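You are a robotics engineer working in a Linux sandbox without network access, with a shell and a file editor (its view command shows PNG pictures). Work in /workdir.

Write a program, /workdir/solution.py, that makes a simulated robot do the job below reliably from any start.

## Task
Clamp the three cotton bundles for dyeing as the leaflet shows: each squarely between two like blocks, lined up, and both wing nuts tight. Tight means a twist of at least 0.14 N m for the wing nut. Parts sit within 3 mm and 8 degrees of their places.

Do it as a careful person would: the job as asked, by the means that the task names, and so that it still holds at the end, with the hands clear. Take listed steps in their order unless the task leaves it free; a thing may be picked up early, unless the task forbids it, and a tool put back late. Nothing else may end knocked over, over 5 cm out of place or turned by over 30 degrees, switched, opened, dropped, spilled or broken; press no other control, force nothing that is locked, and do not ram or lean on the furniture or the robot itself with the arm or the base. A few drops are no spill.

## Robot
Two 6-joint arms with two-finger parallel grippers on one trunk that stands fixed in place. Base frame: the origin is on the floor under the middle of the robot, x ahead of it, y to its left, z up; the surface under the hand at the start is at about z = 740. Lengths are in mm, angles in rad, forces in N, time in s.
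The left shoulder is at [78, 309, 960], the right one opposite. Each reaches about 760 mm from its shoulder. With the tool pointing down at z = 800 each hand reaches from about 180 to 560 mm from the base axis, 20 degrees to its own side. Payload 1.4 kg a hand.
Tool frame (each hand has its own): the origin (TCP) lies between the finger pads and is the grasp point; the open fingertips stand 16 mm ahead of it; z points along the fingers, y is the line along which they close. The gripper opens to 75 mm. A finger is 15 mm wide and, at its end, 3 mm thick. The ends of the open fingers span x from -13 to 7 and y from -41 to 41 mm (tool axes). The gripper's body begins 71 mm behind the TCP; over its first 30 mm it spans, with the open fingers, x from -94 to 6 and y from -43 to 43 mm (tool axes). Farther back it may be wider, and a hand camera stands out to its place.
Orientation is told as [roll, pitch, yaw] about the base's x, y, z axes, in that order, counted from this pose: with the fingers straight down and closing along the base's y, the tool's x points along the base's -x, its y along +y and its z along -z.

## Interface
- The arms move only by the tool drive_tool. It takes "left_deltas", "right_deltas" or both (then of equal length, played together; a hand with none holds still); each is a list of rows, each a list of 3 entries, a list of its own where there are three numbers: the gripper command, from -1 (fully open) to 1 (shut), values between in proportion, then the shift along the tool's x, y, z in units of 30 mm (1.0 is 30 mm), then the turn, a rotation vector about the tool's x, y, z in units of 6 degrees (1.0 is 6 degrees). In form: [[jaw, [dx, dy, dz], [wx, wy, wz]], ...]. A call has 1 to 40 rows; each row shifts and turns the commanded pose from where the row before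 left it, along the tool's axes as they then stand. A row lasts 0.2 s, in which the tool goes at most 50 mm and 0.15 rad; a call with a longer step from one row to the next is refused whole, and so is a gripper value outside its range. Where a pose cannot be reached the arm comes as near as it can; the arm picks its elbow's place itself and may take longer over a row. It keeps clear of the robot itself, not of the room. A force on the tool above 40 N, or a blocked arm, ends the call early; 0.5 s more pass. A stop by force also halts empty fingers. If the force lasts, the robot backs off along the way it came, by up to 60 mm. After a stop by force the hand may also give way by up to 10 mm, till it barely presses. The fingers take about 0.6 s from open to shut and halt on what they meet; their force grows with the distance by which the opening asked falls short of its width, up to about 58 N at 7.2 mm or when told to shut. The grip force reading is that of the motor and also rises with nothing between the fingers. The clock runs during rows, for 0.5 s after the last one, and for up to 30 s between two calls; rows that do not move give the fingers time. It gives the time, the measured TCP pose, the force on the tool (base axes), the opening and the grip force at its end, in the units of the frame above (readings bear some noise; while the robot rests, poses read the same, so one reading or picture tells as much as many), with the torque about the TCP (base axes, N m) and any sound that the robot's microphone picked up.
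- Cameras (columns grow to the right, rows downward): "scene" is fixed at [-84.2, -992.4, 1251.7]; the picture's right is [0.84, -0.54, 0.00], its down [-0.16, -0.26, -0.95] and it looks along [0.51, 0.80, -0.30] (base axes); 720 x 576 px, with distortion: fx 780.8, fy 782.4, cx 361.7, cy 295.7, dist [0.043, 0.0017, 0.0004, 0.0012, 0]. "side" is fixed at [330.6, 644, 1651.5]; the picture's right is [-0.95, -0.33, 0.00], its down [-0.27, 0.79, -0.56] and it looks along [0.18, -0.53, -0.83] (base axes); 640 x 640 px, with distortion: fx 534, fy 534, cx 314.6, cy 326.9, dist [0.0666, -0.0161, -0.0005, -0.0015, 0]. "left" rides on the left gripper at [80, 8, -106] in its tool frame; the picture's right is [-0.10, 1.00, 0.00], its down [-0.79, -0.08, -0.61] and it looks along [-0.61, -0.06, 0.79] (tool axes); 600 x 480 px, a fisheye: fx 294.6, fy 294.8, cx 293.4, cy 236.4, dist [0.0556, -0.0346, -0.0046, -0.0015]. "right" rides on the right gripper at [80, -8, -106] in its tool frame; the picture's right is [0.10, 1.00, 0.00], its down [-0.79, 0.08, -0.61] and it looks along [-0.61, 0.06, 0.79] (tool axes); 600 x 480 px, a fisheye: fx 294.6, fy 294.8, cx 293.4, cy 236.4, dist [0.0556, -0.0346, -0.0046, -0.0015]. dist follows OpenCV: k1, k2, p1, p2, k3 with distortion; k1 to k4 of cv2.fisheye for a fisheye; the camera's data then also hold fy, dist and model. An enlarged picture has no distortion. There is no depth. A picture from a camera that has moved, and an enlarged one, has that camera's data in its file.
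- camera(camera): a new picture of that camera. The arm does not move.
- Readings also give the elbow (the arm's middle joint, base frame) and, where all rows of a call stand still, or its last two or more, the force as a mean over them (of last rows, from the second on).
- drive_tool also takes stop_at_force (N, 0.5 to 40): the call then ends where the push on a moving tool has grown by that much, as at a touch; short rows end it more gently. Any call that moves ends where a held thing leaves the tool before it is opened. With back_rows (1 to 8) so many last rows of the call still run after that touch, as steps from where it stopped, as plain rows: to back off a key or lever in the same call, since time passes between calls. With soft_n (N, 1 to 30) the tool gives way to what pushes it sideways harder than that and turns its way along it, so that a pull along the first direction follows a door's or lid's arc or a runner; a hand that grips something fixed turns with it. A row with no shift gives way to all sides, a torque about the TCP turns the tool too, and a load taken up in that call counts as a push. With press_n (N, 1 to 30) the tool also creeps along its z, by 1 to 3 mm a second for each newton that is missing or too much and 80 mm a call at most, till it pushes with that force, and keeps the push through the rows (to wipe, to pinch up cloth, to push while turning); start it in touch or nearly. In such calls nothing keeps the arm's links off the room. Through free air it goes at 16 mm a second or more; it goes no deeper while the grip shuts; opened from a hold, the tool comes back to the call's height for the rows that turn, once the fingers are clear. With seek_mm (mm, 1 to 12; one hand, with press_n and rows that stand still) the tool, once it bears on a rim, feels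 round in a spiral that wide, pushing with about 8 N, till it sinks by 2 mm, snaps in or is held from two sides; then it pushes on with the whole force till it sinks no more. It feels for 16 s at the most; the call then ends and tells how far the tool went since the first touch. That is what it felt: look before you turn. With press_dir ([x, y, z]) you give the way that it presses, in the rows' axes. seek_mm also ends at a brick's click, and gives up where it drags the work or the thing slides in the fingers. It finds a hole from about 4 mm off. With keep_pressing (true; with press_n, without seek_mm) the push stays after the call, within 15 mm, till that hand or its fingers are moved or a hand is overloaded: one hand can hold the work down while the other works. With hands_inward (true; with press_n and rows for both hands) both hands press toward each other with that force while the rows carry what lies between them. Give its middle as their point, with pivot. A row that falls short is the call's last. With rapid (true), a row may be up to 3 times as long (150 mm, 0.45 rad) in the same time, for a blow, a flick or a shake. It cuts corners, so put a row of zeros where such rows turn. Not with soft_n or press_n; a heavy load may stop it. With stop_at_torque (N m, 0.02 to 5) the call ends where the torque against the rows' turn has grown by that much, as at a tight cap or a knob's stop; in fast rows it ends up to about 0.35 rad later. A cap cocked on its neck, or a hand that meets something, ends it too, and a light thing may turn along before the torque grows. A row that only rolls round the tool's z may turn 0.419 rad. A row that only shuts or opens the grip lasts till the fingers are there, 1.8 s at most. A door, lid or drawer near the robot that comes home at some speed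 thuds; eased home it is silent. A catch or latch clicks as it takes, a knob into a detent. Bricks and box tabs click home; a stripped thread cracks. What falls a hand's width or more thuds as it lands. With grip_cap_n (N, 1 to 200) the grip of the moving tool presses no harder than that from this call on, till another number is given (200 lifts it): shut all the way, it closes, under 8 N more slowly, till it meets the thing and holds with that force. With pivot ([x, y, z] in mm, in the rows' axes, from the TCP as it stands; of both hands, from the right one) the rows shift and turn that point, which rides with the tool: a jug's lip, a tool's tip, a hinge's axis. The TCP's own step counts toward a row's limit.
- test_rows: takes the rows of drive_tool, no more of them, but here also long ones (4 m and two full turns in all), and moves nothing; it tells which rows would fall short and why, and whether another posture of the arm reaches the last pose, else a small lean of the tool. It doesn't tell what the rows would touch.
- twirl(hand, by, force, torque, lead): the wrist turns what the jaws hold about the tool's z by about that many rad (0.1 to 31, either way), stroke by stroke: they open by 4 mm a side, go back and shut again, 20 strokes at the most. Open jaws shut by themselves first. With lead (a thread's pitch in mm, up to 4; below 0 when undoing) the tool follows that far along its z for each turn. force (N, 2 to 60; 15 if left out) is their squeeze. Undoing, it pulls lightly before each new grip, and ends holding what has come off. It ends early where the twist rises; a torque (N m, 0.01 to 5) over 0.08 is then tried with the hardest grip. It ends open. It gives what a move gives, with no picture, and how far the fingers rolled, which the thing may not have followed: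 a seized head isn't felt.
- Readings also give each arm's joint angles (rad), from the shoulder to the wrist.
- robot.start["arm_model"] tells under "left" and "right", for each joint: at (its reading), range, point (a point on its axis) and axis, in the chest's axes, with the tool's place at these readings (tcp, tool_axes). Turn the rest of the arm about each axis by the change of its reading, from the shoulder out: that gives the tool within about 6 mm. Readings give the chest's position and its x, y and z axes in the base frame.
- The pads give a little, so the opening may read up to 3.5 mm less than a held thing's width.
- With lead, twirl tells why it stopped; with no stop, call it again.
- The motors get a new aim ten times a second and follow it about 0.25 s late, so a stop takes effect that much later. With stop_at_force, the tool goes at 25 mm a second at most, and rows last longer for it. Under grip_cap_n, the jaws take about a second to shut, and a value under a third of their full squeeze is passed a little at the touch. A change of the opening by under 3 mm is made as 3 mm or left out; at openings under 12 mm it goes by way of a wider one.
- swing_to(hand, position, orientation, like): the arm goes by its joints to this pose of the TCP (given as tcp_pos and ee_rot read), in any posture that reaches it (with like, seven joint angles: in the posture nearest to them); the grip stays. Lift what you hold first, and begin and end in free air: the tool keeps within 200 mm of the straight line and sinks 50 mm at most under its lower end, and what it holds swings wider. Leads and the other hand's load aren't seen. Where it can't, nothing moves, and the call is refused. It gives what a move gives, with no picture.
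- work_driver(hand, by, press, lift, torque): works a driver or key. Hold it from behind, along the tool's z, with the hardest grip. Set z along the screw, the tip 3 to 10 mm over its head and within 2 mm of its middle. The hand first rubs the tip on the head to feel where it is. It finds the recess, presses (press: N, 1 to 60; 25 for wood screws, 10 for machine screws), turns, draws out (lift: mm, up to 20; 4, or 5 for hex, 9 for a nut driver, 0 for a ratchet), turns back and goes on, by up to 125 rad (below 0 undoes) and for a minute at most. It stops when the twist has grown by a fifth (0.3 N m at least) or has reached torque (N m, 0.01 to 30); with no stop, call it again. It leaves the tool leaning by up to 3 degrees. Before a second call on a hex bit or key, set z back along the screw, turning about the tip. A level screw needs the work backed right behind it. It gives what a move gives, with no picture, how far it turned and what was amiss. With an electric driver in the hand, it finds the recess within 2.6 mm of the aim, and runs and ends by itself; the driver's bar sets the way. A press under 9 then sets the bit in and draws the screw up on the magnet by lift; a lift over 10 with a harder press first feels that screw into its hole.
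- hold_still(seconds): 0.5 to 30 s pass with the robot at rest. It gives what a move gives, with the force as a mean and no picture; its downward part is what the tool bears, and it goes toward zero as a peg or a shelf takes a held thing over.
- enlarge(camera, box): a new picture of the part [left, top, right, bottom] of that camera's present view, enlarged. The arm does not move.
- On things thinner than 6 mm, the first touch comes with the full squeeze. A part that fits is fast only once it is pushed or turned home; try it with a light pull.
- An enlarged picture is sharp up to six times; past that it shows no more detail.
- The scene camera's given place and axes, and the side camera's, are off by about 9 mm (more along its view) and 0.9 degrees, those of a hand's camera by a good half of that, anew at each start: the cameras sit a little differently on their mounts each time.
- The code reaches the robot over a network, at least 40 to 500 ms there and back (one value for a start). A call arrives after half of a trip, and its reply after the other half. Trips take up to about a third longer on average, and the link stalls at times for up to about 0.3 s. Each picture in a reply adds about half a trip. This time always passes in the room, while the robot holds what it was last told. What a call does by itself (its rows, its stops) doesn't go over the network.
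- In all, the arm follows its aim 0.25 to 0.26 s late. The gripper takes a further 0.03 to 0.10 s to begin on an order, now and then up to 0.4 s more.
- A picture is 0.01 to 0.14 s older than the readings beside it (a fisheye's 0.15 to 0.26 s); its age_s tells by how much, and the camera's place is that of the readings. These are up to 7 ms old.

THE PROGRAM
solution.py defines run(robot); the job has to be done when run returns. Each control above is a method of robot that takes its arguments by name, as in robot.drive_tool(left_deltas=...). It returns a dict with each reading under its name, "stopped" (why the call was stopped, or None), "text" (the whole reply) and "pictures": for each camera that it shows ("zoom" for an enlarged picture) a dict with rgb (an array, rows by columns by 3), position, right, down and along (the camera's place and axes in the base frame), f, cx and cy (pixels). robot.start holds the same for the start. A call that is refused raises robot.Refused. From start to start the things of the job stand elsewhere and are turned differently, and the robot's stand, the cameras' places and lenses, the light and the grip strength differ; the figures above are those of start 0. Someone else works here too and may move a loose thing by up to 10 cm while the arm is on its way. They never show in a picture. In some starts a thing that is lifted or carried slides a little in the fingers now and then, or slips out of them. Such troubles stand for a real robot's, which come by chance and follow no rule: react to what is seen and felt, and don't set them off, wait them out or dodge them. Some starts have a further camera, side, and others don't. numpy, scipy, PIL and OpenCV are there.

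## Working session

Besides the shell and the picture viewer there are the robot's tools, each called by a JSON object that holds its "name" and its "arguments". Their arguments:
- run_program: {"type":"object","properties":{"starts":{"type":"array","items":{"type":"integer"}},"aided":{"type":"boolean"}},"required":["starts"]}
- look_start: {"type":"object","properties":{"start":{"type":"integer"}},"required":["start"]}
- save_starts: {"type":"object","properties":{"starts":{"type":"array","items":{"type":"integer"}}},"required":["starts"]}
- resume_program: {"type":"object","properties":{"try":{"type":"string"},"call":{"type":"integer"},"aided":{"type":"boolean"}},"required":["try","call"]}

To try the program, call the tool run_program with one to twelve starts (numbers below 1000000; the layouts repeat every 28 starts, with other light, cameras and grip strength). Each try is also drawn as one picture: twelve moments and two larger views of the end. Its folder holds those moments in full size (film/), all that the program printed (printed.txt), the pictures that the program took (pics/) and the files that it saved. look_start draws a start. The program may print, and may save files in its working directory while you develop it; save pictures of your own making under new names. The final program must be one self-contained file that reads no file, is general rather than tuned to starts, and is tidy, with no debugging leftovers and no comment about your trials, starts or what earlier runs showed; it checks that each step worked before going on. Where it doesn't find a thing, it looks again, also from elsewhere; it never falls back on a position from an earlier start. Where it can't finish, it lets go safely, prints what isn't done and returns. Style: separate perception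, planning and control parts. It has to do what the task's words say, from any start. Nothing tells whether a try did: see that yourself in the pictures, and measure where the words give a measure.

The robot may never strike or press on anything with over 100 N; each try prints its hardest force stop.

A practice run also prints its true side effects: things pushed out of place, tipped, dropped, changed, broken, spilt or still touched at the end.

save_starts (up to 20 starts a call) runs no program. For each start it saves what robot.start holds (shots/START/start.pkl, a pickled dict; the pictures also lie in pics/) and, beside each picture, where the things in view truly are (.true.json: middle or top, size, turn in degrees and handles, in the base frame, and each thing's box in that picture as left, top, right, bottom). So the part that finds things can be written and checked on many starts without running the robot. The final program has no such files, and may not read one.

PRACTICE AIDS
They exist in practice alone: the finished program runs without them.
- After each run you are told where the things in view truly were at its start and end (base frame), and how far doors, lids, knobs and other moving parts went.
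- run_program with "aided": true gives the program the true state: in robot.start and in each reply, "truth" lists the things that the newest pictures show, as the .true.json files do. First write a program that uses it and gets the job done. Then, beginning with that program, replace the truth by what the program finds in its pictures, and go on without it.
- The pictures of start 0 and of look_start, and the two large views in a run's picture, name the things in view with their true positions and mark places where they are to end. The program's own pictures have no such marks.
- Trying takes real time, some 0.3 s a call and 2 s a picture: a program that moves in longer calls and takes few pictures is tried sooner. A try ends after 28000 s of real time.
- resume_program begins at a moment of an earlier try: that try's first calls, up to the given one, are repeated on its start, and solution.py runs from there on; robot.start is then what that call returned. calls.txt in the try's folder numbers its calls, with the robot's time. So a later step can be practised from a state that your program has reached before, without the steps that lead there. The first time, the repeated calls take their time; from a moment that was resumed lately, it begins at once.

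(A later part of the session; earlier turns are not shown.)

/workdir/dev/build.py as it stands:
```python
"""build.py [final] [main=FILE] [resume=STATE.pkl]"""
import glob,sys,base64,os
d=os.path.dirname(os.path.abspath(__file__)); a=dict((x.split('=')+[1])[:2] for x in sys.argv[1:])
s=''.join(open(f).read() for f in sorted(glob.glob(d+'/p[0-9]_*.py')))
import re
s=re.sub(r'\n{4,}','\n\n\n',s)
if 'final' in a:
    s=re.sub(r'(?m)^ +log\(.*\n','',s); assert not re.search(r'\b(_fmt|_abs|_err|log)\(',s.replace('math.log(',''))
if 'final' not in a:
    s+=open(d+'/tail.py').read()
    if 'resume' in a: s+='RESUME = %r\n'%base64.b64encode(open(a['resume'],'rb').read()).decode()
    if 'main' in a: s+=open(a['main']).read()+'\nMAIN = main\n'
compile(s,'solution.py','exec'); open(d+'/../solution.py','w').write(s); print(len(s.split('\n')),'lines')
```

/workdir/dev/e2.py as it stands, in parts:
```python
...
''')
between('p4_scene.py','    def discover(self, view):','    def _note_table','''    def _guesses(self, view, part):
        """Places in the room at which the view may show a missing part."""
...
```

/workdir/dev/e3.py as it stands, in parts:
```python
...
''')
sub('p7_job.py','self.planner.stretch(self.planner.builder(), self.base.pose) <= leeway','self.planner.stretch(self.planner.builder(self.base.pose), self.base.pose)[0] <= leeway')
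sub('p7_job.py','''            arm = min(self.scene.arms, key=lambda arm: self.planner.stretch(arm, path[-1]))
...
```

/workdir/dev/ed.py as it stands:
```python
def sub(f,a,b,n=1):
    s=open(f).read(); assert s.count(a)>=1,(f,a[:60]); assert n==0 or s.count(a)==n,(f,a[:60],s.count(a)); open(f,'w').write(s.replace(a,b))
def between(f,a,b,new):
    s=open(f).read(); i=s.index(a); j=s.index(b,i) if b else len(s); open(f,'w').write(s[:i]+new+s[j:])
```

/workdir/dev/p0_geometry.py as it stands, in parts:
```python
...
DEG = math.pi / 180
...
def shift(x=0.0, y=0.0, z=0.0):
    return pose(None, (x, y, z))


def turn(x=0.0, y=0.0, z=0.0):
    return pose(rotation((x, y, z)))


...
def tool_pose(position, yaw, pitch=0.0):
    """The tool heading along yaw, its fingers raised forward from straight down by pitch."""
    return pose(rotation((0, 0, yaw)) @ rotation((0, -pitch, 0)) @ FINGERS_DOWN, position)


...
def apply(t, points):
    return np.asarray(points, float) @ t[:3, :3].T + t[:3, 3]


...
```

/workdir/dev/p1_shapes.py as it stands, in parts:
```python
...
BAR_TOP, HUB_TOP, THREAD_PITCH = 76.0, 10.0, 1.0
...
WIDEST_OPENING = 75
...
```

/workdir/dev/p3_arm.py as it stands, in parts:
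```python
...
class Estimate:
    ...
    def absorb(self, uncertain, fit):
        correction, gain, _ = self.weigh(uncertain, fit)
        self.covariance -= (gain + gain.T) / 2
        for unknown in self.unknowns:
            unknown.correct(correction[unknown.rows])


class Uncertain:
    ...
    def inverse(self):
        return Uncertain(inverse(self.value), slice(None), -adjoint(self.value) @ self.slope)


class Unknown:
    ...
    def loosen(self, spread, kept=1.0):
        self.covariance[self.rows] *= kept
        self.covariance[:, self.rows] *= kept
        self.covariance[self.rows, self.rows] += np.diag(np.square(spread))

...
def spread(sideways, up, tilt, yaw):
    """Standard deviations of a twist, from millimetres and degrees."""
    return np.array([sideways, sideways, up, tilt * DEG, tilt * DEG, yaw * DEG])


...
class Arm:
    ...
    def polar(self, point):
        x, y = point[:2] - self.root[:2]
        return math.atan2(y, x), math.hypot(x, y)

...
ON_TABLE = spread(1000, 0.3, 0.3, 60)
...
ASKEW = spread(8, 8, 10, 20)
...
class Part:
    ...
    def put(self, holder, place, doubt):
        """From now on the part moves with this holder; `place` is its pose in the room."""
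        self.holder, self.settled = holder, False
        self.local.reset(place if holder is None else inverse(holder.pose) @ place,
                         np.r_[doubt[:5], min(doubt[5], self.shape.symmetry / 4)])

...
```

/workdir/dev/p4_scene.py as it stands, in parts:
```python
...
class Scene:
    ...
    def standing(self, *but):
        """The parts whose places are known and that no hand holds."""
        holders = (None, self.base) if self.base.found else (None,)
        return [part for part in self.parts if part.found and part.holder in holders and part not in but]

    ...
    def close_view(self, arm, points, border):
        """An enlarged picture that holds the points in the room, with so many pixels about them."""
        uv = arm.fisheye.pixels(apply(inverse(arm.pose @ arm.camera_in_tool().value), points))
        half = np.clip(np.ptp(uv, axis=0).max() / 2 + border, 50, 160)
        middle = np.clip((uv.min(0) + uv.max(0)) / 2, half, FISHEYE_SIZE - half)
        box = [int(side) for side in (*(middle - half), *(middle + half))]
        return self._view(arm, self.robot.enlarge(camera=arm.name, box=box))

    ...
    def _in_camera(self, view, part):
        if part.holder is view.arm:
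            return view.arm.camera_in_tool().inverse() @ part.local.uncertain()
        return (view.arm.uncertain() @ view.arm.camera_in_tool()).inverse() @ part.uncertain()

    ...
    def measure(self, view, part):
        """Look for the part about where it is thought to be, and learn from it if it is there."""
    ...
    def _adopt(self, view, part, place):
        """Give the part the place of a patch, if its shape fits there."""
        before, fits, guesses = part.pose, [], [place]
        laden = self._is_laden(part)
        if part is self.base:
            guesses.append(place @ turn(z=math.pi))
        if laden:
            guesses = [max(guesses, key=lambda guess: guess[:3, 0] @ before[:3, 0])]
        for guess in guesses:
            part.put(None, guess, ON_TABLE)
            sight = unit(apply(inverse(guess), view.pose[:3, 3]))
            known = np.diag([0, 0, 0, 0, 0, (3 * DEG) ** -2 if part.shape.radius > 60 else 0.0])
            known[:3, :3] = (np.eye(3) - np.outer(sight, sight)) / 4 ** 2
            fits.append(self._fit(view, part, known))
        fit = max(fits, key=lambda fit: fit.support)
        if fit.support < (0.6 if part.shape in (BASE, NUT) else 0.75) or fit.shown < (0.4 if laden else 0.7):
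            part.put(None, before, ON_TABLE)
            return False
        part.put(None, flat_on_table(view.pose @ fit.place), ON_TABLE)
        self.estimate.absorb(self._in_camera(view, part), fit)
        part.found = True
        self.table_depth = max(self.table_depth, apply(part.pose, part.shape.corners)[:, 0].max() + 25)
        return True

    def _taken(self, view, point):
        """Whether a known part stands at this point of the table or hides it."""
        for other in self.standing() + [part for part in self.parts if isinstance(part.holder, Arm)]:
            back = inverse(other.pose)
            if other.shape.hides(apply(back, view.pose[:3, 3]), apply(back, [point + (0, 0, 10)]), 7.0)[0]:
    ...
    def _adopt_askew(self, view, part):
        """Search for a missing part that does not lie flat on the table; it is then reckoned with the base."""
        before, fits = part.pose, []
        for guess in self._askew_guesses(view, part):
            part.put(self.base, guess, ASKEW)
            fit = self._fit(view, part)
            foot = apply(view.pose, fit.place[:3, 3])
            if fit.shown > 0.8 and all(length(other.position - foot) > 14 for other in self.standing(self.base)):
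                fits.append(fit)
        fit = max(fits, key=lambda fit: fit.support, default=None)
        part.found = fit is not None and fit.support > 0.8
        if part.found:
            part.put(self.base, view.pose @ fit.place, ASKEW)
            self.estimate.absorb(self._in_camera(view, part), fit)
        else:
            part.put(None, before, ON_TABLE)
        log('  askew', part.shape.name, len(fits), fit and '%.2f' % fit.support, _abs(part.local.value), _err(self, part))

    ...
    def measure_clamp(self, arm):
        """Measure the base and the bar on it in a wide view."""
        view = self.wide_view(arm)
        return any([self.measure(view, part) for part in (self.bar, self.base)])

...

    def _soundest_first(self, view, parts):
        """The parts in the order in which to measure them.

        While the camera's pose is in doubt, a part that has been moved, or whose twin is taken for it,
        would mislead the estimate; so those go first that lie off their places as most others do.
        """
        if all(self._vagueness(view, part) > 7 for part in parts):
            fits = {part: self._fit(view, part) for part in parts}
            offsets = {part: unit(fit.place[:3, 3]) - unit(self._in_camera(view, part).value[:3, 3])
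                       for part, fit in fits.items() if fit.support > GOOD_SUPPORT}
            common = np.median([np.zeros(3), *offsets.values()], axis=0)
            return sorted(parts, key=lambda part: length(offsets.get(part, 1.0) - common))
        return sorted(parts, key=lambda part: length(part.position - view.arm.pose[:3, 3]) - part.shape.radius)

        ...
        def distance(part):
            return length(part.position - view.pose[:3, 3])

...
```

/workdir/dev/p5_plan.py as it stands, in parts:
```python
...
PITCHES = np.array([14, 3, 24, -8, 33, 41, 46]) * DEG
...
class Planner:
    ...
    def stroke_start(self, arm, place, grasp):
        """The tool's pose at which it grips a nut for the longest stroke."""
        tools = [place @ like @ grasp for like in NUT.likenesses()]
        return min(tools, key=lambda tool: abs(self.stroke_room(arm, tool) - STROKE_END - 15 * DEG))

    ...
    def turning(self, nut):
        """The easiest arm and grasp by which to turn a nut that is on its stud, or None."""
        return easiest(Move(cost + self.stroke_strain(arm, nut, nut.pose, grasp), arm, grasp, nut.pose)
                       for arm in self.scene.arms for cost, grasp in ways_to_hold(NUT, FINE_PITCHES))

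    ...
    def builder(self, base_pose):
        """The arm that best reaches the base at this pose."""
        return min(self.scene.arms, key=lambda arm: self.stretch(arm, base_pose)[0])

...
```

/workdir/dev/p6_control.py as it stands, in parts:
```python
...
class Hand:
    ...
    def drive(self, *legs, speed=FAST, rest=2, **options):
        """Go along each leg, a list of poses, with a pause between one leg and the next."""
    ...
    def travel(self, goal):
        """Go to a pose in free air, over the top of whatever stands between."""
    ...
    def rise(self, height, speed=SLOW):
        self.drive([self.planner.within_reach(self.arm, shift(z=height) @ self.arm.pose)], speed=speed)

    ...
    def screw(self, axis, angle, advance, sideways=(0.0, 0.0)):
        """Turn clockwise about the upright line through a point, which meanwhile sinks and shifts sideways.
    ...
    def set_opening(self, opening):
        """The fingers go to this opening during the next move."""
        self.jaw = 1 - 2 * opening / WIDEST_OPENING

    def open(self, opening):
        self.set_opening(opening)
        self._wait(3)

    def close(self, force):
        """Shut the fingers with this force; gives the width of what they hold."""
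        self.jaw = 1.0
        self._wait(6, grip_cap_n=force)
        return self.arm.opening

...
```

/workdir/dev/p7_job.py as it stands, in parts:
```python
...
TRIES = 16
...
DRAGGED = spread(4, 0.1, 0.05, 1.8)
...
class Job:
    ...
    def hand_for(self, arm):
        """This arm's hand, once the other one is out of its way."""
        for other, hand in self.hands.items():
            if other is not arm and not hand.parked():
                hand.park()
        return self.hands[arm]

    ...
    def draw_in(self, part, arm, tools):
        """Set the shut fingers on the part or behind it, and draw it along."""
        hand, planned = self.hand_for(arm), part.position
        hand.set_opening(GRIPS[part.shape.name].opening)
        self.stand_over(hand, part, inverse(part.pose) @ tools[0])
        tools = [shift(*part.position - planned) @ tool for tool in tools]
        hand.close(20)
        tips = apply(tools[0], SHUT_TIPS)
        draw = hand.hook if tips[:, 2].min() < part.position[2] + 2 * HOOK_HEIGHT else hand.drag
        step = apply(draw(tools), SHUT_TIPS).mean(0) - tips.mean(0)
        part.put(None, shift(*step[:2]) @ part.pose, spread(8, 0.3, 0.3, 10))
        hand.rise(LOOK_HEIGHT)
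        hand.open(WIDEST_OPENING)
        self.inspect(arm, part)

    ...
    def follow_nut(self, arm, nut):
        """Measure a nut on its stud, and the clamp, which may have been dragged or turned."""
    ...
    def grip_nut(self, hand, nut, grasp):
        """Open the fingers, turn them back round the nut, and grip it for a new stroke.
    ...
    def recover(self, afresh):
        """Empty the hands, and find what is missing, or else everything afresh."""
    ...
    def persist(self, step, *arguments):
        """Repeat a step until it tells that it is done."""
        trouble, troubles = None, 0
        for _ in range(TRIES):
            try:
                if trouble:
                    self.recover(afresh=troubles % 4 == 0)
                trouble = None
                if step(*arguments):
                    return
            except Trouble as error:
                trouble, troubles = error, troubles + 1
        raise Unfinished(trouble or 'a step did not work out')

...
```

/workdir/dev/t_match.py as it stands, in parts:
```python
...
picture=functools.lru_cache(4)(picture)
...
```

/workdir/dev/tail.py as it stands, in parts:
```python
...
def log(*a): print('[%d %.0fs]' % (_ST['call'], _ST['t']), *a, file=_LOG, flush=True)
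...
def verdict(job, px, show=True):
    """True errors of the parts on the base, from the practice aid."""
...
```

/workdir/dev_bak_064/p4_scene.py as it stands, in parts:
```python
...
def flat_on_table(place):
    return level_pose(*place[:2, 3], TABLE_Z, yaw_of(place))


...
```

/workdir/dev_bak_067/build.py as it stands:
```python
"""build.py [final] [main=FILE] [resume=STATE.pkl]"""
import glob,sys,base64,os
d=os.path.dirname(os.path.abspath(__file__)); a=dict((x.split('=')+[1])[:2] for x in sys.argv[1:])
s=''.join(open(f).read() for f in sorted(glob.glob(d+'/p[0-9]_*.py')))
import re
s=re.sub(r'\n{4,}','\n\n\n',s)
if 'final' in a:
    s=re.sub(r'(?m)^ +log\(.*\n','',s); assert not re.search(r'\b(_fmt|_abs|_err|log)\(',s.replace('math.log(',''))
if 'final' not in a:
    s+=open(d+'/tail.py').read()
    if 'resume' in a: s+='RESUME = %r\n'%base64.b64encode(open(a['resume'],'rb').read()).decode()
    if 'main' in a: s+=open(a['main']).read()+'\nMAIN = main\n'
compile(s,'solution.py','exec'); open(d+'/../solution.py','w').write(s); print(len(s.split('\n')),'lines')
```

{"name": "resume_program", "arguments": {"try": "073_start290", "call": 653, "aided": true}}

```text
start 290: the program ran to its end; ended at 1587 s after 86 calls; force stops 0; side effects: none; picture: runs/075_start290/film.png
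truly, at the start (base frame, mm): dye clamp base middle [456.0, 288.0, 784.0], turned 136.0 degrees; round resist block middle [439.0, 466.0, 748.0], turned 171.0 degrees; round resist block middle [632.0, 566.0, 748.0], turned -55.0 degrees; folded cotton bundle middle [513.0, 8.0, 750.0], turned -91.0 degrees; square resist block middle [434.0, 554.0, 748.0], turned -80.0 degrees; square resist block middle [566.0, 652.0, 748.0], turned -119.0 degrees; folded cotton bundle middle [601.0, -49.0, 750.0], turned -118.0 degrees; triangle resist block middle [522.0, 540.0, 748.0], turned -85.0 degrees; triangle resist block middle [547.0, 462.0, 748.0], turned -94.0 degrees; folded cotton bundle middle [420.0, -217.0, 750.0], turned 93.0 degrees; clamp bar middle [662.0, 233.0, 746.0], turned -91.0 degrees; wing nut middle [384.0, 70.0, 750.0], turned 154.0 degrees; wing nut middle [420.0, -79.0, 750.0], turned -73.0 degrees
truly, at the end (base frame, mm): dye clamp base middle [449.0, 304.0, 784.0], turned 126.0 degrees; round resist block middle [491.0, 241.0, 796.0], turned -73.0 degrees; folded cotton bundle middle [492.0, 241.0, 778.0], turned -145.0 degrees; square resist block middle [448.0, 301.0, 796.0], turned -144.0 degrees; folded cotton bundle middle [402.0, 363.0, 778.0], turned -145.0 degrees; triangle resist block middle [412.0, 365.0, 760.0], turned -114.0 degrees; triangle resist block middle [412.0, 362.0, 796.0], turned -114.0 degrees; folded cotton bundle middle [447.0, 302.0, 778.0], turned 126.0 degrees; clamp bar middle [449.0, 304.0, 810.0], turned -54.0 degrees; wing nut middle [372.0, 409.0, 832.0], turned -163.0 degrees; wing nut middle [525.0, 199.0, 826.0], turned -31.0 degrees; centre medallion middle [455.0, -615.0, 744.0], turned -90.0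 degrees; red fabric petal middle [401.0, -715.0, 746.0], turned -88.0 degrees; blue fabric petal middle [506.0, -716.0, 746.0], turned -79.0 degrees; purple fabric petal middle [401.0, -801.0, 746.0], turned -82.0 degrees
ro(0 3|0) sq(-2 3|0) tr(1 1|-0) bu(-0 2|-1) bu(-0 3|0) bu(-1 3|-1) ro(0 3|0) sq(-2 3|0) tr(-2 3|-0) ba(0 0|0) nu(0 0|826) nu(0 1|832)
calls 739 sim 1586.0 cpu 4 missing []
```

```bash
cd /workdir && grep -E "PHASE|OFF" runs/075_start290/log.txt | cut -c1-150
```

```text
[661 1327s] PHASE tilt + release
[662 1329s]   held OFF [ 0.   0.   0.   0.  -1.8  2.6] bar [0.6 0.8] base [447.0, 305.0, 785.0] 126.0 tilt 2
[664 1332s]   free OFF [ 0.   0.   0.   0.  -2.5  1.9] bar [0. 0.] base [448.0, 306.0, 784.0] 126.0 tilt 0
[666 1336s]   held OFF [ 0.   0.   0.   0.  -1.9  2.7] bar [0. 0.] base [447.0, 305.0, 785.0] 126.0 tilt 2
[668 1339s]   free OFF [ 0.   0.   0.   0.  -1.6  1.2] bar [0.6 0.8] base [448.0, 306.0, 784.0] 126.0 tilt 0
[670 1343s]   held OFF [ 0.   0.   0.   0.  -1.8  2.6] bar [0. 0.] base [447.0, 305.0, 785.0] 126.0 tilt 1
[672 1346s]   free OFF [ 0.   0.   0.   0.  -1.6  1.2] bar [0. 0.] base [448.0, 306.0, 784.0] 126.0 tilt 0
[674 1350s]   held OFF [ 0.   0.   0.   0.  -1.9  2.7] bar [0.6 0.8] base [447.0, 305.0, 785.0] 126.0 tilt 2
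[676 1353s]   free OFF [ 0.   0.   0.   0.  -2.4  1.8] bar [0. 0.] base [447.0, 306.0, 784.0] 126.0 tilt 0
[678 1357s]   held OFF [ 0.   0.   0.   0.  -1.8  2.6] bar [0.6 0.8] base [447.0, 305.0, 785.0] 126.0 tilt 2
[680 1360s]   free OFF [ 0.   0.   0.   0.  -2.5  1.9] bar [0. 0.] base [447.0, 305.0, 784.0] 126.0 tilt 0
[682 1364s]   held OFF [ 0.   0.   0.   0.  -2.7  3.3] bar [0. 0.] base [447.0, 305.0, 785.0] 126.0 tilt 2
[684 1367s]   free OFF [ 0.   0.   0.   0.  -1.7  1.3] bar [0. 0.] base [448.0, 306.0, 784.0] 126.0 tilt 0
[686 1371s]   held OFF [ 0.   0.   0.   0.  -1.9  2.7] bar [0.6 0.8] base [447.0, 305.0, 785.0] 126.0 tilt 2
[688 1374s]   free OFF [ 0.   0.   0.   0.  -2.4  1.8] bar [-0.8  0.6] base [447.0, 306.0, 784.0] 126.0 tilt 0
[690 1378s]   held OFF [ 0.   0.   0.   0.  -2.7  3.3] bar [0. 0.] base [447.0, 305.0, 785.0] 126.0 tilt 2
[692 1381s]   free OFF [ 0.   0.   0.   0.  -2.4  1.8] bar [-0.8  0.6] base [447.0, 306.0, 784.0] 126.0 tilt 0
[694 1384s]   held OFF [ 0.   0.   0.   0.  -1.8  2.6] bar [-0.2  1.4] base [447.0, 305.0, 785.0] 126.0 tilt 1
[696 1388s]   free OFF [ 0.   0.   0.   0.  -2.4  1.8] bar [ 0.2 -1.4] base [447.0, 305.0, 784.0] 126.0 tilt 0
[698 1391s]   held OFF [ 0.   0.   0.   0.  -1.8  2.6] bar [0. 0.] base [447.0, 305.0, 785.0] 126.0 tilt 2
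[700 1394s]   free OFF [ 0.   0.   0.   0.  -2.4  1.8] bar [-0.8  0.6] base [447.0, 306.0, 784.0] 126.0 tilt 0
[702 1398s]   held OFF [ 0.   0.   0.   0.  -1.8  2.6] bar [0.6 0.8] base [447.0, 305.0, 785.0] 126.0 tilt 1
[704 1401s]   free OFF [ 0.   0.   0.   0.  -1.8  2.6] bar [-0.8  0.6] base [447.0, 306.0, 784.0] 126.0 tilt 0
[706 1405s]   held OFF [ 0.   0.   0.   0.  -1.8  2.6] bar [0. 0.] base [447.0, 305.0, 785.0] 126.0 tilt 2
[708 1408s]   free OFF [ 0.   0.   0.   0.  -1.8  2.6] bar [-0.6 -0.8] base [447.0, 306.0, 784.0] 126.0 tilt 0
[710 1412s]   held OFF [ 0.   0.   0.   0.  -1.8  2.6] bar [0.6 0.8] base [447.0, 305.0, 785.0] 126.0 tilt 1
[712 1415s]   free OFF [ 0.   0.   0.   0.  -1.6  1.2] bar [ 0.8 -0.6] base [447.0, 305.0, 784.0] 126.0 tilt 0
[714 1419s]   held OFF [ 0.   0.   0.   0.  -1.8  2.6] bar [0. 0.] base [447.0, 305.0, 785.0] 126.0 tilt 1
[716 1422s]   free OFF [ 0.   0.   0.   0.  -2.4  1.8] bar [-0.8  0.6] base [447.0, 306.0, 784.0] 126.0 tilt 0
[717 1424s] PHASE turning
[718 1432s]   held OFF [ 0.   0.   0.   0.  -1.8  2.6] bar [0.6 0.8] base [448.0, 305.0, 784.0] 126.0 tilt 1
[719 1439s]   free OFF [ 0.   0.   0.   0.  -2.4  1.8] bar [0. 0.] base [448.0, 305.0, 784.0] 126.0 tilt 0
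[720 1448s]   held OFF [ 0.   0.   0.   0.  -2.4  1.8] bar [0. 0.] base [447.0, 304.0, 784.0] 126.0 tilt 1
[721 1455s]   free OFF [ 0.   0.   0.   0.  -1.8  2.6] bar [0. 0.] base [448.0, 304.0, 784.0] 126.0 tilt 0
[722 1463s]   held OFF [ 0.   0.   0.   0.  -1.8  2.6] bar [0. 0.] base [448.0, 304.0, 784.0] 126.0 tilt 0
[723 1470s]   free OFF [ 0.   0.   0.   0.  -1.8  2.6] bar [0. 0.] base [448.0, 304.0, 784.0] 126.0 tilt 0
[724 1479s]   held OFF [ 0.   0.   0.   0.  -1.8  2.6] bar [0. 0.] base [448.0, 304.0, 784.0] 126.0 tilt 0
[725 1487s]   free OFF [ 0.   0.   0.   0.  -2.4  1.8] bar [0. 0.] base [448.0, 304.0, 784.0] 126.0 tilt 0
[726 1496s]   held OFF [ 0.   0.   0.   0.  -1.8  2.5] bar [0.6 0.8] base [449.0, 304.0, 784.0] 126.0 tilt 0
[727 1504s]   free OFF [ 0.   0.   0.   0.  -1.8  2.5] bar [0. 0.] base [449.0, 304.0, 784.0] 126.0 tilt 0
[728 1512s]   held OFF [ 0.   0.   0.   0.  -1.8  2.5] bar [0. 0.] base [448.0, 304.0, 784.0] 126.0 tilt 1
[729 1520s]   free OFF [ 0.   0.   0.   0.  -1.8  2.5] bar [0. 0.] base [449.0, 304.0, 784.0] 126.0 tilt 0
[730 1528s]   held OFF [ 0.   0.   0.   0.  -2.4  1.7] bar [0. 0.] base [448.0, 304.0, 784.0] 126.0 tilt 1
[731 1536s]   free OFF [ 0.   0.   0.   0.  -1.8  2.5] bar [0. 0.] base [449.0, 304.0, 784.0] 126.0 tilt 0
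[732 1545s]   held OFF [ 0.   0.   0.   0.  -2.4  1.7] bar [0. 0.] base [448.0, 304.0, 784.0] 126.0 tilt 1
[733 1552s]   free OFF [ 0.   0.   0.   0.  -2.4  1.7] bar [0. 0.] base [449.0, 304.0, 784.0] 126.0 tilt 0
[734 1560s]   held OFF [ 0.   0.   0.   0.  -2.4  1.8] bar [0. 0.] base [448.0, 304.0, 784.0] 126.0 tilt 1
[735 1568s]   free OFF [ 0.   0.   0.   0.  -2.4  1.8] bar [0. 0.] base [449.0, 304.0, 784.0] 126.0 tilt 0
[736 1577s]   held OFF [ 0.   0.   0.   0.  -2.4  1.8] bar [0. 0.] base [448.0, 304.0, 784.0] 126.0 tilt 0
[737 1584s]   free OFF [ 0.   0.   0.   0.  -2.4  1.8] bar [0. 0.] base [448.0, 304.0, 784.0] 126.0 tilt 0
[738 1586s]   free OFF [ 0.   0.   0.   0.  -2.4  1.8] bar [0. 0.] base [449.0, 304.0, 784.0] 126.0 tilt 0
```

```bash
cd /workdir/dev && cat p2_vision.py | sed -n '1,400p' | grep -n "def \|^class " ; sed -n '/^def match/,/^def colour_match/p' p2_vision.py | head -120; cat fitview.py
```

```text
6:def ramp(value, low, high):
10:def colour_share(rgb, name):
33:def sample(image, uv):
38:class View:
41:    def __init__(self, picture):
53:    def _fisheye_radius(self, angle):
56:    def pixels(self, points):
64:    def rays(self, uv):
72:    def on_level(self, uv, z):
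77:    def scale(self, point):
81:    def shows(self, points, border=4):
90:    def share(self, name):
97:class Edges:
107:def project_edges(view, shape, place):
122:def colour_slope(view, uv, normals, offsets):
131:def edge_strength(view, uv, normals, offsets):
136:def rod_strength(view, uv, normals, half_widths, offsets):
138:    def colour_at(across):
152:def find_edges(view, shape, edges, reach):
174:class Fit:
182:    def blur(self, covariance):
188:def edge_jacobian(view, edges, place):
196:def shared_error(view, edges, place, grain):
206:def refine(view, shape, place, anchor, doubt, reach):
235:def slide_to_match(view, shape, place, reach):
263:def match(view, shape, expected, doubt):
281:def colour_match(view, shape, place):
293:def patches(view, shape):
315:def best_cover(view, shape, z=TABLE_Z):
317:    def plane(xs, ys, z):
def match(view, shape, expected, doubt):
    """The best fit of the shape about its expected pose in the camera's frame."""
    scale = view.scale(expected[:3, 3])
    slide = np.clip(3.5 * scale * math.sqrt(np.linalg.eigvalsh(doubt[:3, :3])[-1]), 5, 130)
    yaw_range = min(2.5 * math.sqrt(doubt[5, 5]), shape.symmetry / 2)
    count = int(yaw_range / max(5 / (scale * shape.radius), 0.05 if shape.radius > 60 else 0.2) + 0.5)
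    slid = [slide_to_match(view, shape, expected @ turn(z=yaw), slide)
            for yaw in np.linspace(-yaw_range, yaw_range, 2 * count + 3)[1:-1]]
    turning = math.sqrt(np.trace(doubt[3:5, 3:5]) + min(doubt[5, 5], 0.05 ** 2))
    reach = np.clip(scale * shape.radius * 2 * turning + slide / 15, 4, 20)
    starts = [place for _, place in sorted(slid, key=lambda s: -s[0])[:3]]
    fits = [refine(view, shape, start, expected, 4 * doubt, reach) for start in starts]
    if max(fit.support for fit in fits) < 0.85:
        # With a long reach, two edges that lie side by side may both be drawn to the stronger one.
        fits += [refine(view, shape, start, expected, 4 * doubt, 3.0) for start in (starts[0], expected)]
    return max(fits, key=lambda fit: fit.support)


def colour_match(view, shape, place):
"""fitview.py RUNFOLDER fit numbers... [refit] -> m.png (magenta/green: fit; yellow: expected)"""
from lib import *
import json
from PIL import Image
SH={s.name:s for s in BLOCKS+[BUNDLE,BAR,BASE,NUT,PALM,gripper_shape(39)]}
sh=lambda n: SH[n] if isinstance(n,str) else finger_shape(n)
def picture(run,call):
    calls=[int(l.split()[0]) for l in open(run+'/calls.txt') if l.split()[-1] in('camera','enlarge')]
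    fs=sorted((f for f in glob.glob(run+'/pics/*.png') if not os.path.basename(f).startswith('000')),key=lambda f:int(os.path.basename(f).split('_')[0]))
    f=fs[calls.index(call)-len(calls)]; j=json.load(open(f[:-3]+'json')); j['rgb']=np.array(Image.open(f).convert('RGB')); return j
def load(run,f):
    v=View(picture(run,f['call'])); v.screens=[(sh(n),p,m) for n,p,m in f['screens']]; return v
def folder(x): return x if '/' in x else glob.glob(f'/workdir/runs/{x}*')[0]
if __name__=='__main__':
    run=folder(sys.argv[1]); F=pickle.load(open(run+'/fits.pkl','rb')); ims=[]; A=sys.argv[2:]
    for i in [int(x) for x in A if x.isdigit()]:
        f=F[i]; v=load(run,f); s=sh(f['shape']); place,sup=f['place'],f['support']
        if 'refit' in A: fit=match(v,s,f['expected'],f['doubt']); place,sup=fit.place,fit.support
        e=project_edges(v,s,place); ext=np.ptp(e.uv,axis=0).max() if len(e.uv) else 600; S=int(np.clip(450/ext,1,8))
        im=overlay(v,[(s,place)] if 'bare' not in A else [],S=S,crop=None if 'full' in A or 'bare' in A else 60); im=cv2.resize(im,(600,int(600*im.shape[0]/im.shape[1])))
        cv2.putText(im,'#%d c%d %s %.2f'%(i,f['call'],f['shape'],sup),(4,22),0,.7,(255,0,0),2); ims.append(im)
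    mont(ims,cols=min(3,len(ims)),w=600 if len(ims)<7 else 480)
```

```bash
cd /workdir/dev && export OMP_NUM_THREADS=1 OPENBLAS_NUM_THREADS=1 && python - <<'E'
from ed import *
sub('p7_job.py',"part.put(None, shift(*step[:2]) @ part.pose, spread(8, 0.3, 0.3, 10))","part.put(None, flat_on_table(shift(*step[:2]) @ part.pose), spread(8, 0.3, 0.3, 10))")
sub('p7_job.py','''        for _ in range(TRIES):
            try:
                if trouble:
                    self.recover(afresh=troubles % 4 == 0)
''','''        for attempt in range(TRIES):
            try:
                if trouble or attempt == TRIES // 2:
                    self.recover(afresh=troubles % 4 == 0 or not trouble)
''')
sub('p4_scene.py','''        part.found = fit is not None and fit.support > 0.8
        if part.found:
            part.put(self.base, view.pose @ fit.place, ASKEW)
            self.estimate.absorb(self._in_camera(view, part), fit)
        else:
            part.put(None, before, ON_TABLE)
''','''        part.put(None, before, ON_TABLE)
        if fit is None or fit.support < 0.8:
            return
        place = view.pose @ fit.place
        if all(other.shape.distance(apply(inverse(other.pose) @ place, part.shape.points)).min() > 8
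               for other in self.standing()):
            self._adopt(view, part, flat_on_table(place))            # it has nothing to lean on
        else:
            part.put(self.base, place, ASKEW)
            self.estimate.absorb(self._in_camera(view, part), fit)
            part.found = True
''')
sub('p4_scene.py','''    def _soundest_first(self''','''    def measure_stack(self, arm, parts):
        """Measure the parts of a stack, with the base and the bar as marks, in one enlarged picture."""
        foot = inverse(self.base.pose) @ parts[0].pose
        about = [(foot[0, 3] + x, y, z) for x in (-30, 30) for y, z in ((-36, 0), (36, 0), (-20, BAR_TOP), (20, BAR_TOP))]
        view = self.close_view(arm, apply(self.base.pose, about), 4)
        self.measure(view, self.base)
        self.measure(view, self.bar)
        return [self.measure(view, part) for part in parts]

    def _soundest_first(self''')
E
cat > m_tilt.py <<'E'
def gauge(job, tag):
    out = []
    hand = job.hand_for(job.planner.builder(job.base.pose))
    for k in range(3):
        stack = job.slots[k:9:3]; top = stack[-1].part.position
        hand.set_opening(WIDEST_OPENING)
        hand.travel(tool_pose(top + (0, 0, 85), hand.arm.polar(top)[0], PITCHES[1]))
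        job.base.local.loosen(DRAGGED)
        for s in stack[1:]: s.part.local.loosen(spread(2, 0.1, 0.1, 1.5))
        job.scene.bar.local.loosen(spread(0.6, 0.1, 0.05, 0.2))
        job.scene.measure_clamp(hand.arm)
        ok = job.scene.measure_stack(hand.arm, [s.part for s in stack])
        out += ['%s%s' % ((s.part.local.value - s.place)[:2, 3], '' if o else '?') for s, o in zip(stack, ok)] + ['|']
    log('GAUGE', tag, *out, 'bar', job.scene.bar.local.value[:2, 3]); verdict(job, job.scene.robot, False)
def main(job):
    px = job.scene.robot
    slot = job.slots[-1]; nut = slot.part; move = job.planner.turning(nut); hand = job.hand_for(move.arm)
    def grip():
        hand.set_opening(48)
        hand.travel(shift(z=30) @ job.planner.stroke_start(hand.arm, nut.pose, move.grasp))
        job.follow_nut(hand.arm, nut)
        job.grip_nut(hand, nut, move.grasp)
        return hand.arm.pose, job.base.pose
    def leave(tag):
        hand.open(48); hand.rise(45); gauge(job, tag)
    def tilted(a):
        e = B @ shift(y=36 * np.sign(a))
        return e @ turn(x=-a * DEG) @ inverse(e) @ start
    gauge(job, 'first'); gauge(job, 'again')
    start, B = grip()
    for _ in range(14):
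        hand.drive([tilted(2.0)]); hand.open(48); hand.drive([start]); hand.close(200)
    leave('tilt+release')
    start, B = grip(); axis = nut.position
    for _ in range(7):
        hand.screw(axis, 170 * DEG, 0.5); hand.screw(axis, -170 * DEG, -0.5)
    leave('turning')
    start, B = grip()
    for _ in range(4):
        hand.drive(*[[tilted(2.5)], [tilted(2.5)], [start], [start]] * 4)
    leave('rocking')
    start, B = grip(); hand.drive([tilted(2.5)])
    for _ in range(5): px.hold_still(seconds=25)
    hand.drive([start]); leave('holding')
    start, B = grip()
    for _ in range(14):
        hand.open(48); hand.close(200)
    leave('grip+release')
E
python build.py main=m_tilt.py resume=../runs/073_start290/state_0653.pkl
```

```text
2580 lines
```

{"name": "resume_program", "arguments": {"try": "073_start290", "call": 653, "aided": true}}

```text
start 290: the program ran to its end; ended at 1968 s after 230 calls; force stops 0; side effects: none; picture: runs/076_start290/film.png
truly, at the start (base frame, mm): dye clamp base middle [456.0, 288.0, 784.0], turned 136.0 degrees; round resist block middle [439.0, 466.0, 748.0], turned 171.0 degrees; round resist block middle [632.0, 566.0, 748.0], turned -55.0 degrees; folded cotton bundle middle [513.0, 8.0, 750.0], turned -91.0 degrees; square resist block middle [434.0, 554.0, 748.0], turned -80.0 degrees; square resist block middle [566.0, 652.0, 748.0], turned -119.0 degrees; folded cotton bundle middle [601.0, -49.0, 750.0], turned -118.0 degrees; triangle resist block middle [522.0, 540.0, 748.0], turned -85.0 degrees; triangle resist block middle [547.0, 462.0, 748.0], turned -94.0 degrees; folded cotton bundle middle [420.0, -217.0, 750.0], turned 93.0 degrees; clamp bar middle [662.0,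 233.0, 746.0], turned -91.0 degrees; wing nut middle [384.0, 70.0, 750.0], turned 154.0 degrees; wing nut middle [420.0, -79.0, 750.0], turned -73.0 degrees
truly, at the end (base frame, mm): dye clamp base middle [445.0, 304.0, 784.0], turned 126.0 degrees; round resist block middle [491.0, 243.0, 796.0], turned -71.0 degrees; folded cotton bundle middle [492.0, 243.0, 778.0], turned -143.0 degrees; square resist block middle [445.0, 302.0, 796.0], turned -144.0 degrees; folded cotton bundle middle [399.0, 363.0, 778.0], turned -144.0 degrees; triangle resist block middle [409.0, 365.0, 760.0], turned -114.0 degrees; triangle resist block middle [407.0, 361.0, 796.0], turned -114.0 degrees; folded cotton bundle middle [445.0, 303.0, 778.0], turned 127.0 degrees; clamp bar middle [445.0, 304.0, 810.0], turned -54.0 degrees; wing nut middle [368.0, 408.0, 832.0], turned -164.0 degrees; wing nut middle [522.0, 199.0, 826.0], turned -31.0 degrees; centre medallion middle [455.0, -615.0, 744.0], turned -90.0 degrees; red fabric petal middle [401.0, -715.0, 746.0], turned -88.0 degrees; blue fabric petal middle [506.0, -716.0, 746.0], turned -79.0 degrees; purple fabric petal middle [401.0, -801.0, 746.0], turned -82.0 degrees; dye clamp leaflet middle [825.0, 221.0, 873.0], turned -97.0 degrees
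ro(-0 -1|-0) sq(-2 1|0) tr(-0 0|-0) bu(-1 -2|1) bu(-1 1|1) bu(-1 3|0) ro(-0 -1|-0) sq(-2 1|0) tr(-2 4|-0) ba(0 0|0) nu(-0 -1|826) nu(-1 1|832)
calls 883 sim 1964.9 cpu 43 missing []
```

```bash
cd /workdir && grep -E "GAUGE|VERDICT|Error|TROUBLE" runs/076_start290/log.txt | cut -c1-250; head -40 runs/076_start290/log.txt | cut -c1-220
```

```text
[662 1327s] GAUGE first [0. 0.]? [0.9 0.4] [-0.   0.1]? | [0. 0.]? [1.3 0.5] [-1.4 -0.5]? | [0. 0.]? [0.3 1.3] [-0.7  0.5]? | bar [0.4 0. ]
[663 1327s] VERDICT ro(-0 1|-0) sq(-1 -0|0) tr(-0 0|-0) bu(-0 1|0) bu(-0 0|1) bu(0 1|0) ro(-0 1|-0) sq(-1 -0|0) tr(-2 2|-0) ba(-0 0|0) nu(-0 -1|826) nu(-0 -0|832)
[672 1344s] GAUGE again [0. 0.]? [0.9 0.4] [-0.   0.1]? | [0. 0.]? [1.6 0.6] [-1.4 -0.5]? | [0. 0.]? [0.6 1.3] [-0.7  0.5]? | bar [0.3 0.1]
[673 1344s] VERDICT ro(-0 1|-0) sq(-1 -0|0) tr(-0 0|-0) bu(-0 1|0) bu(-0 0|1) bu(0 1|0) ro(-0 1|-0) sq(-1 -0|0) tr(-2 2|-0) ba(-0 0|0) nu(-0 -1|826) nu(-0 -0|832)
[748 1480s] GAUGE tilt+release [0. 0.]? [ 0.5 -1.6] [-0.   0.1]? | [0. 0.]? [1.1 0.4] [-1.4 -0.5]? | [0. 0.]? [0.1 2. ] [-0.7  0.5]? | bar [ 0.3 -0.4]
[749 1480s] VERDICT ro(0 -1|-0) sq(-2 1|0) tr(-1 -1|-1) bu(-0 -1|0) bu(-1 1|0) bu(-0 2|-1) ro(0 -1|-0) sq(-2 1|0) tr(-2 3|-1) ba(-0 0|-1) nu(-0 1|826) nu(0 -1|832)
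[782 1629s] GAUGE turning [0. 0.]? [ 0.5 -2.1] [-0.   0.1]? | [0. 0.]? [0.8 0.4] [-1.4 -0.5]? | [0. 0.]? [-0.1  2. ] [-0.7  0.5]? | bar [ 0.2 -0.6]
[783 1629s] VERDICT ro(0 -1|-0) sq(-2 1|0) tr(-0 0|-1) bu(0 -1|0) bu(-1 1|0) bu(-0 2|-1) ro(0 -1|-0) sq(-2 1|0) tr(-3 3|-1) ba(-0 0|0) nu(0 2|826) nu(-0 -0|832)
[806 1698s] GAUGE rocking [0. 0.]? [ 0.5 -2.3] [-0.   0.1]? | [0. 0.]? [1.  0.3] [-1.4 -0.5]? | [0. 0.]? [-0.1  2. ] [-0.7  0.5]? | bar [ 0.1 -0.8]
[807 1698s] VERDICT ro(-0 -1|-0) sq(-2 1|0) tr(-1 -0|-0) bu(-0 -1|0) bu(-1 1|0) bu(-1 3|-1) ro(-0 -1|-0) sq(-2 1|0) tr(-3 3|-1) ba(-0 0|0) nu(-0 1|826) nu(-0 -0|832)
[833 1870s] GAUGE holding [0. 0.]? [ 0.3 -1.8] [-0.   0.1]? | [0. 0.]? [1.1 0.4] [-1.4 -0.5]? | [0. 0.]? [-0.1  2. ] [-0.7  0.5]? | bar [ 0.1 -0.6]
[834 1870s] VERDICT ro(-0 -1|-0) sq(-2 0|0) tr(-1 -0|-0) bu(-1 -2|1) bu(-1 -0|1) bu(-1 3|0) ro(-0 -1|-0) sq(-2 0|0) tr(-3 4|-0) ba(0 0|0) nu(-0 -1|826) nu(-0 -0|832)
[881 1965s] GAUGE grip+release [0. 0.]? [ 0.4 -2.1] [-0.   0.1]? | [0. 0.]? [0.8 0.3] [-1.4 -0.5]? | [0. 0.]? [-0.2  1.9] [-0.7  0.5]? | bar [ 0.  -0.9]
[882 1965s] VERDICT ro(-0 -1|-0) sq(-2 1|0) tr(-0 0|-0) bu(-1 -2|1) bu(-1 1|1) bu(-1 3|0) ro(-0 -1|-0) sq(-2 1|0) tr(-2 4|-0) ba(0 0|0) nu(-0 -1|826) nu(-1 1|832)
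[883 1965s] VERDICT ro(-0 -1|-0) sq(-2 1|0) tr(-0 0|-0) bu(-1 -2|1) bu(-1 1|1) bu(-1 3|0) ro(-0 -1|-0) sq(-2 1|0) tr(-2 4|-0) ba(0 0|0) nu(-0 -1|826) nu(-1 1|832)
[654 1317s] drive_tool left 18  [493.2, 245.7, 871.9] F [0.29, 0.42, 0.4] T [0.0, -0.01, 0.03] w 75.0 0.1 J 0.11 0.77 0.00 1.18 1.08 1.52 -0.03 
[655 1317s]   measure #0 bar 9 OK sup 0.84 shown 0.56 d 176 (-2.2 3.1 -0.8|0.7 -0.4 0.8) onbase est (0.2 -0.4 63.9 yaw -0.2 tilt 0.1) true (0.0 0.0 64.0 yaw -180.0 tilt 0.0) 0
[655 1317s]   measure #1 base 10 OK sup 0.93 shown 0.16 d 237 (-2.1 0.2 -0.2|-0.7 0.2 -0.1) err [-5.2  3.6  0.5] 0.8
[656 1317s]   measure #2 base 10 OK sup 0.99 shown 0.12 d 238 (0.5 -1.2 -0.1|0.2 -0.0 0.0) err [-4.8  4.1  0.4] 1.0
[656 1317s]   measure #3 bar 9 OK sup 0.95 shown 0.29 d 175 (0.6 -0.0 1.0|0.3 -0.0 -0.0) onbase est (0.5 -0.3 63.9 yaw -0.2 tilt 0.1) true (0.0 0.0 64.0 yaw -180.0 tilt 0.0) 0
[656 1317s]   measure #4 round 0 FAIL sup 0.00 shown 0.00 d 237 (0.0 0.0 0.0|0.0 0.0 0.0) 
[656 1317s]   measure #5 bundle 8 OK sup 0.91 shown 0.37 d 221 (-0.1 0.3 0.1|-0.1 -0.2 -0.5) onbase est (-75.1 0.4 28.7 yaw -90.6 tilt 0.4) true (-76.0 0.8 28.0 yaw 90.0 tilt 0.0) 0
[656 1317s]   measure #6 round 3 FAIL sup 0.00 shown 0.00 d 205 (0.0 0.0 0.0|0.0 0.0 0.0) 
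[657 1322s] drive_tool left 11  [450.2, 304.6, 869.7] F [0.14, 0.08, 0.62] T [0.0, 0.0, 0.01] w 75.0 0.1 J -0.03 0.58 0.00 1.51 0.94 1.51 -0.04 
[658 1322s]   measure #7 bar 9 OK sup 0.82 shown 0.79 d 187 (0.5 0.6 -0.4|0.1 0.0 -0.1) onbase est (0.5 -0.3 63.9 yaw -0.2 tilt 0.1) true (0.0 0.0 64.0 yaw -180.0 tilt 0.0) 0
[658 1322s]   measure #8 base 10 OK sup 0.77 shown 0.27 d 243 (0.3 0.7 1.9|-0.3 0.2 -0.4) err [-6.   3.9  0.6] 0.6
[659 1322s]   measure #9 base 10 OK sup 0.99 shown 0.10 d 244 (0.0 -1.3 0.0|0.2 -0.0 0.2) err [-5.5  4.8  0.6] 0.6
[659 1322s]   measure #10 bar 9 OK sup 0.93 shown 0.31 d 186 (-0.1 -0.2 0.3|0.2 -0.0 0.1) onbase est (0.5 0.0 63.8 yaw -0.0 tilt 0.1) true (0.0 0.0 64.0 yaw -180.0 tilt 0.0) 0
[659 1322s]   measure #11 square 1 FAIL sup 0.00 shown 0.00 d 233 (0.0 0.0 0.0|0.0 0.0 0.0) 
[659 1322s]   measure #12 bundle 6 OK sup 0.80 shown 0.38 d 218 (-0.6 1.1 -0.0|-0.0 0.0 0.9) onbase est (1.3 0.5 28.3 yaw -89.3 tilt 0.2) true (0.0 0.0 28.0 yaw 1.0 tilt 0.0) 0
[659 1322s]   measure #13 square 4 FAIL sup 0.00 shown 0.00 d 201 (0.0 0.0 0.0|0.0 0.0 0.0) 
[660 1327s] drive_tool left 11  [410.3, 370.9, 872.7] F [-0.62, 0.18, 0.66] T [0.03, 0.01, 0.0] w 75.0 0.1 J -0.22 0.46 0.00 1.68 0.89 1.52 -0.04 
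[661 1327s]   measure #14 bar 9 OK sup 0.81 shown 0.83 d 218 (0.3 0.4 0.4|-0.3 -0.3 0.2) onbase est (0.5 0.0 63.8 yaw -0.0 tilt 0.1) true (0.0 0.0 64.0 yaw -180.0 tilt 0.0) 0
[661 1327s]   measure #15 base 10 OK sup 0.76 shown 0.32 d 268 (0.6 0.6 1.2|-0.0 0.2 -0.2) err [-6.5  4.8  0.7] 0.7
[662 1327s]   measure #16 base 10 OK sup 0.99 shown 0.09 d 269 (0.0 -1.0 0.1|0.3 -0.0 0.1) err [-6.   5.1  0.7] 0.5
[662 1327s]   measure #17 bar 9 OK sup 0.92 shown 0.27 d 217 (-0.0 -0.5 0.1|0.2 0.0 0.0) onbase est (0.4 0.1 63.8 yaw 0.1 tilt 0.1) true (0.0 0.0 64.0 yaw -180.0 tilt 0.0) 0
[662 1327s]   measure #18 triangle 2 FAIL sup 0.00 shown 0.00 d 235 (0.0 0.0 0.0|0.0 0.0 0.0) 
[662 1327s]   measure #19 bundle 7 OK sup 0.85 shown 0.39 d 219 (-0.8 -0.4 -0.7|-0.2 -0.3 0.1) onbase est (76.3 1.3 28.2 yaw -89.9 tilt 0.8) true (76.4 1.4 28.0 yaw 90.0 tilt 0.0) 0
[662 1327s]   measure #20 triangle 5 FAIL sup 0.00 shown 0.07 d 202 (0.0 0.0 0.0|0.0 0.0 0.0) 
[662 1327s] GAUGE first [0. 0.]? [0.9 0.4] [-0.   0.1]? | [0. 0.]? [1.3 0.5] [-1.4 -0.5]? | [0. 0.]? [0.3 1.3] [-0.7  0.5]? | bar [0.4 0. ]
[663 1327s] VERDICT ro(-0 1|-0) sq(-1 -0|0) tr(-0 0|-0) bu(-0 1|0) bu(-0 0|1) bu(0 1|0) ro(-0 1|-0) sq(-1 -0|0) tr(-2 2|-0) ba(-0 0|0) nu(-0 -1|826) nu(-0 -0|832)
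[664 1333s] drive_tool left 13  [494.2, 242.1, 870.1] F [-1.08, 0.25, 0.51] T [-0.04, -0.04, 0.0] w 75.0 0.1 J 0.12 0.78 0.00 1.17 1.08 1.52 -0.03 
[665 1333s]   measure #21 bar 9 OK sup 0.84 shown 0.55 d 175 (-1.0 -0.4 -0.9|0.7 -0.4 0.2) onbase est (0.3 0.1 63.8 yaw 0.1 tilt 0.1) true (0.0 0.0 64.0 yaw -180.0 tilt 0.0) 0
[665 1333s]   measure #22 base 10 OK sup 0.91 shown 0.17 d 236 (-1.9 0.7 -0.2|-0.7 0.1 0.1) err [-5.3  3.7  0.6] 0.7
[666 1333s]   measure #23 base 10 OK sup 0.99 shown 0.12 d 236 (0.7 -1.1 -0.0|0.2 -0.0 0.1) err [-5.1  4.4  0.6] 0.9
[666 1333s]   measure #24 bar 9 OK sup 0.94 shown 0.30 d 174 (0.7 -0.0 1.0|0.2 0.1 -0.1) onbase est (0.6 -0.1 63.8 yaw -0.1 tilt 0.1) true (0.0 0.0 64.0 yaw -180.0 tilt 0.0) 0
[666 1333s]   measure #25 round 0 FAIL sup 0.00 shown 0.00 d 234 (0.0 0.0 0.0|0.0 0.0 0.0) 
[666 1333s]   measure #26 bundle 8 OK sup 0.91 shown 0.37 d 219 (0.1 0.0 -0.0|-0.1 -0.2 0.0) onbase est (-75.1 0.4 28.7 yaw -90.5 tilt 0.4) true (-76.0 0.8 28.0 yaw 90.0 tilt 0.0) 0
[666 1333s]   measure #27 round 3 FAIL sup 0.00 shown 0.00 d 202 (0.0 0.0 0.0|0.0 0.0 0.0) 
[667 1339s] drive_tool left 11  [449.9, 303.4, 871.2] F [-0.91, 0.1, -0.04] T [0.01, 0.02, 0.03] w 75.0 0.1 J -0.03 0.57 0.00 1.51 0.95 1.52 -0.03 
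[668 1339s]   measure #28 bar 9 OK sup 0.81 shown 0.79 d 188 (0.3 0.4 -0.3|-0.1 0.1 -0.1) onbase est (0.6 -0.2 63.8 yaw -0.1 tilt 0.1) true (0.0 0.0 64.0 yaw -180.0 tilt 0.0) 0
[668 1339s]   measure #29 base 10 OK sup 0.75 shown 0.28 d 245 (0.5 0.5 1.3|-0.2 0.1 -0.1) err [-6.2  4.5  0.7] 0.7
[669 1339s]   measure #30 base 10 OK sup 0.99 shown 0.10 d 246 (0.0 -0.9 0.0|0.2 -0.0 0.1) err [-5.7  5.   0.7] 0.7
[669 1339s]   measure #31 bar 9 OK sup 0.93 shown 0.31 d 188 (-0.0 -0.2 0.3|0.2 -0.0 0.1) onbase est (0.4 0.1 63.7 yaw 0.0 tilt 0.1) true (0.0 0.0 64.0 yaw -180.0 tilt 0.0) 0
[669 1339s]   measure #32 square 1 FAIL sup 0.00 shown 0.00 d 235 (0.0 0.0 0.0|0.0 0.0 0.0) 
```

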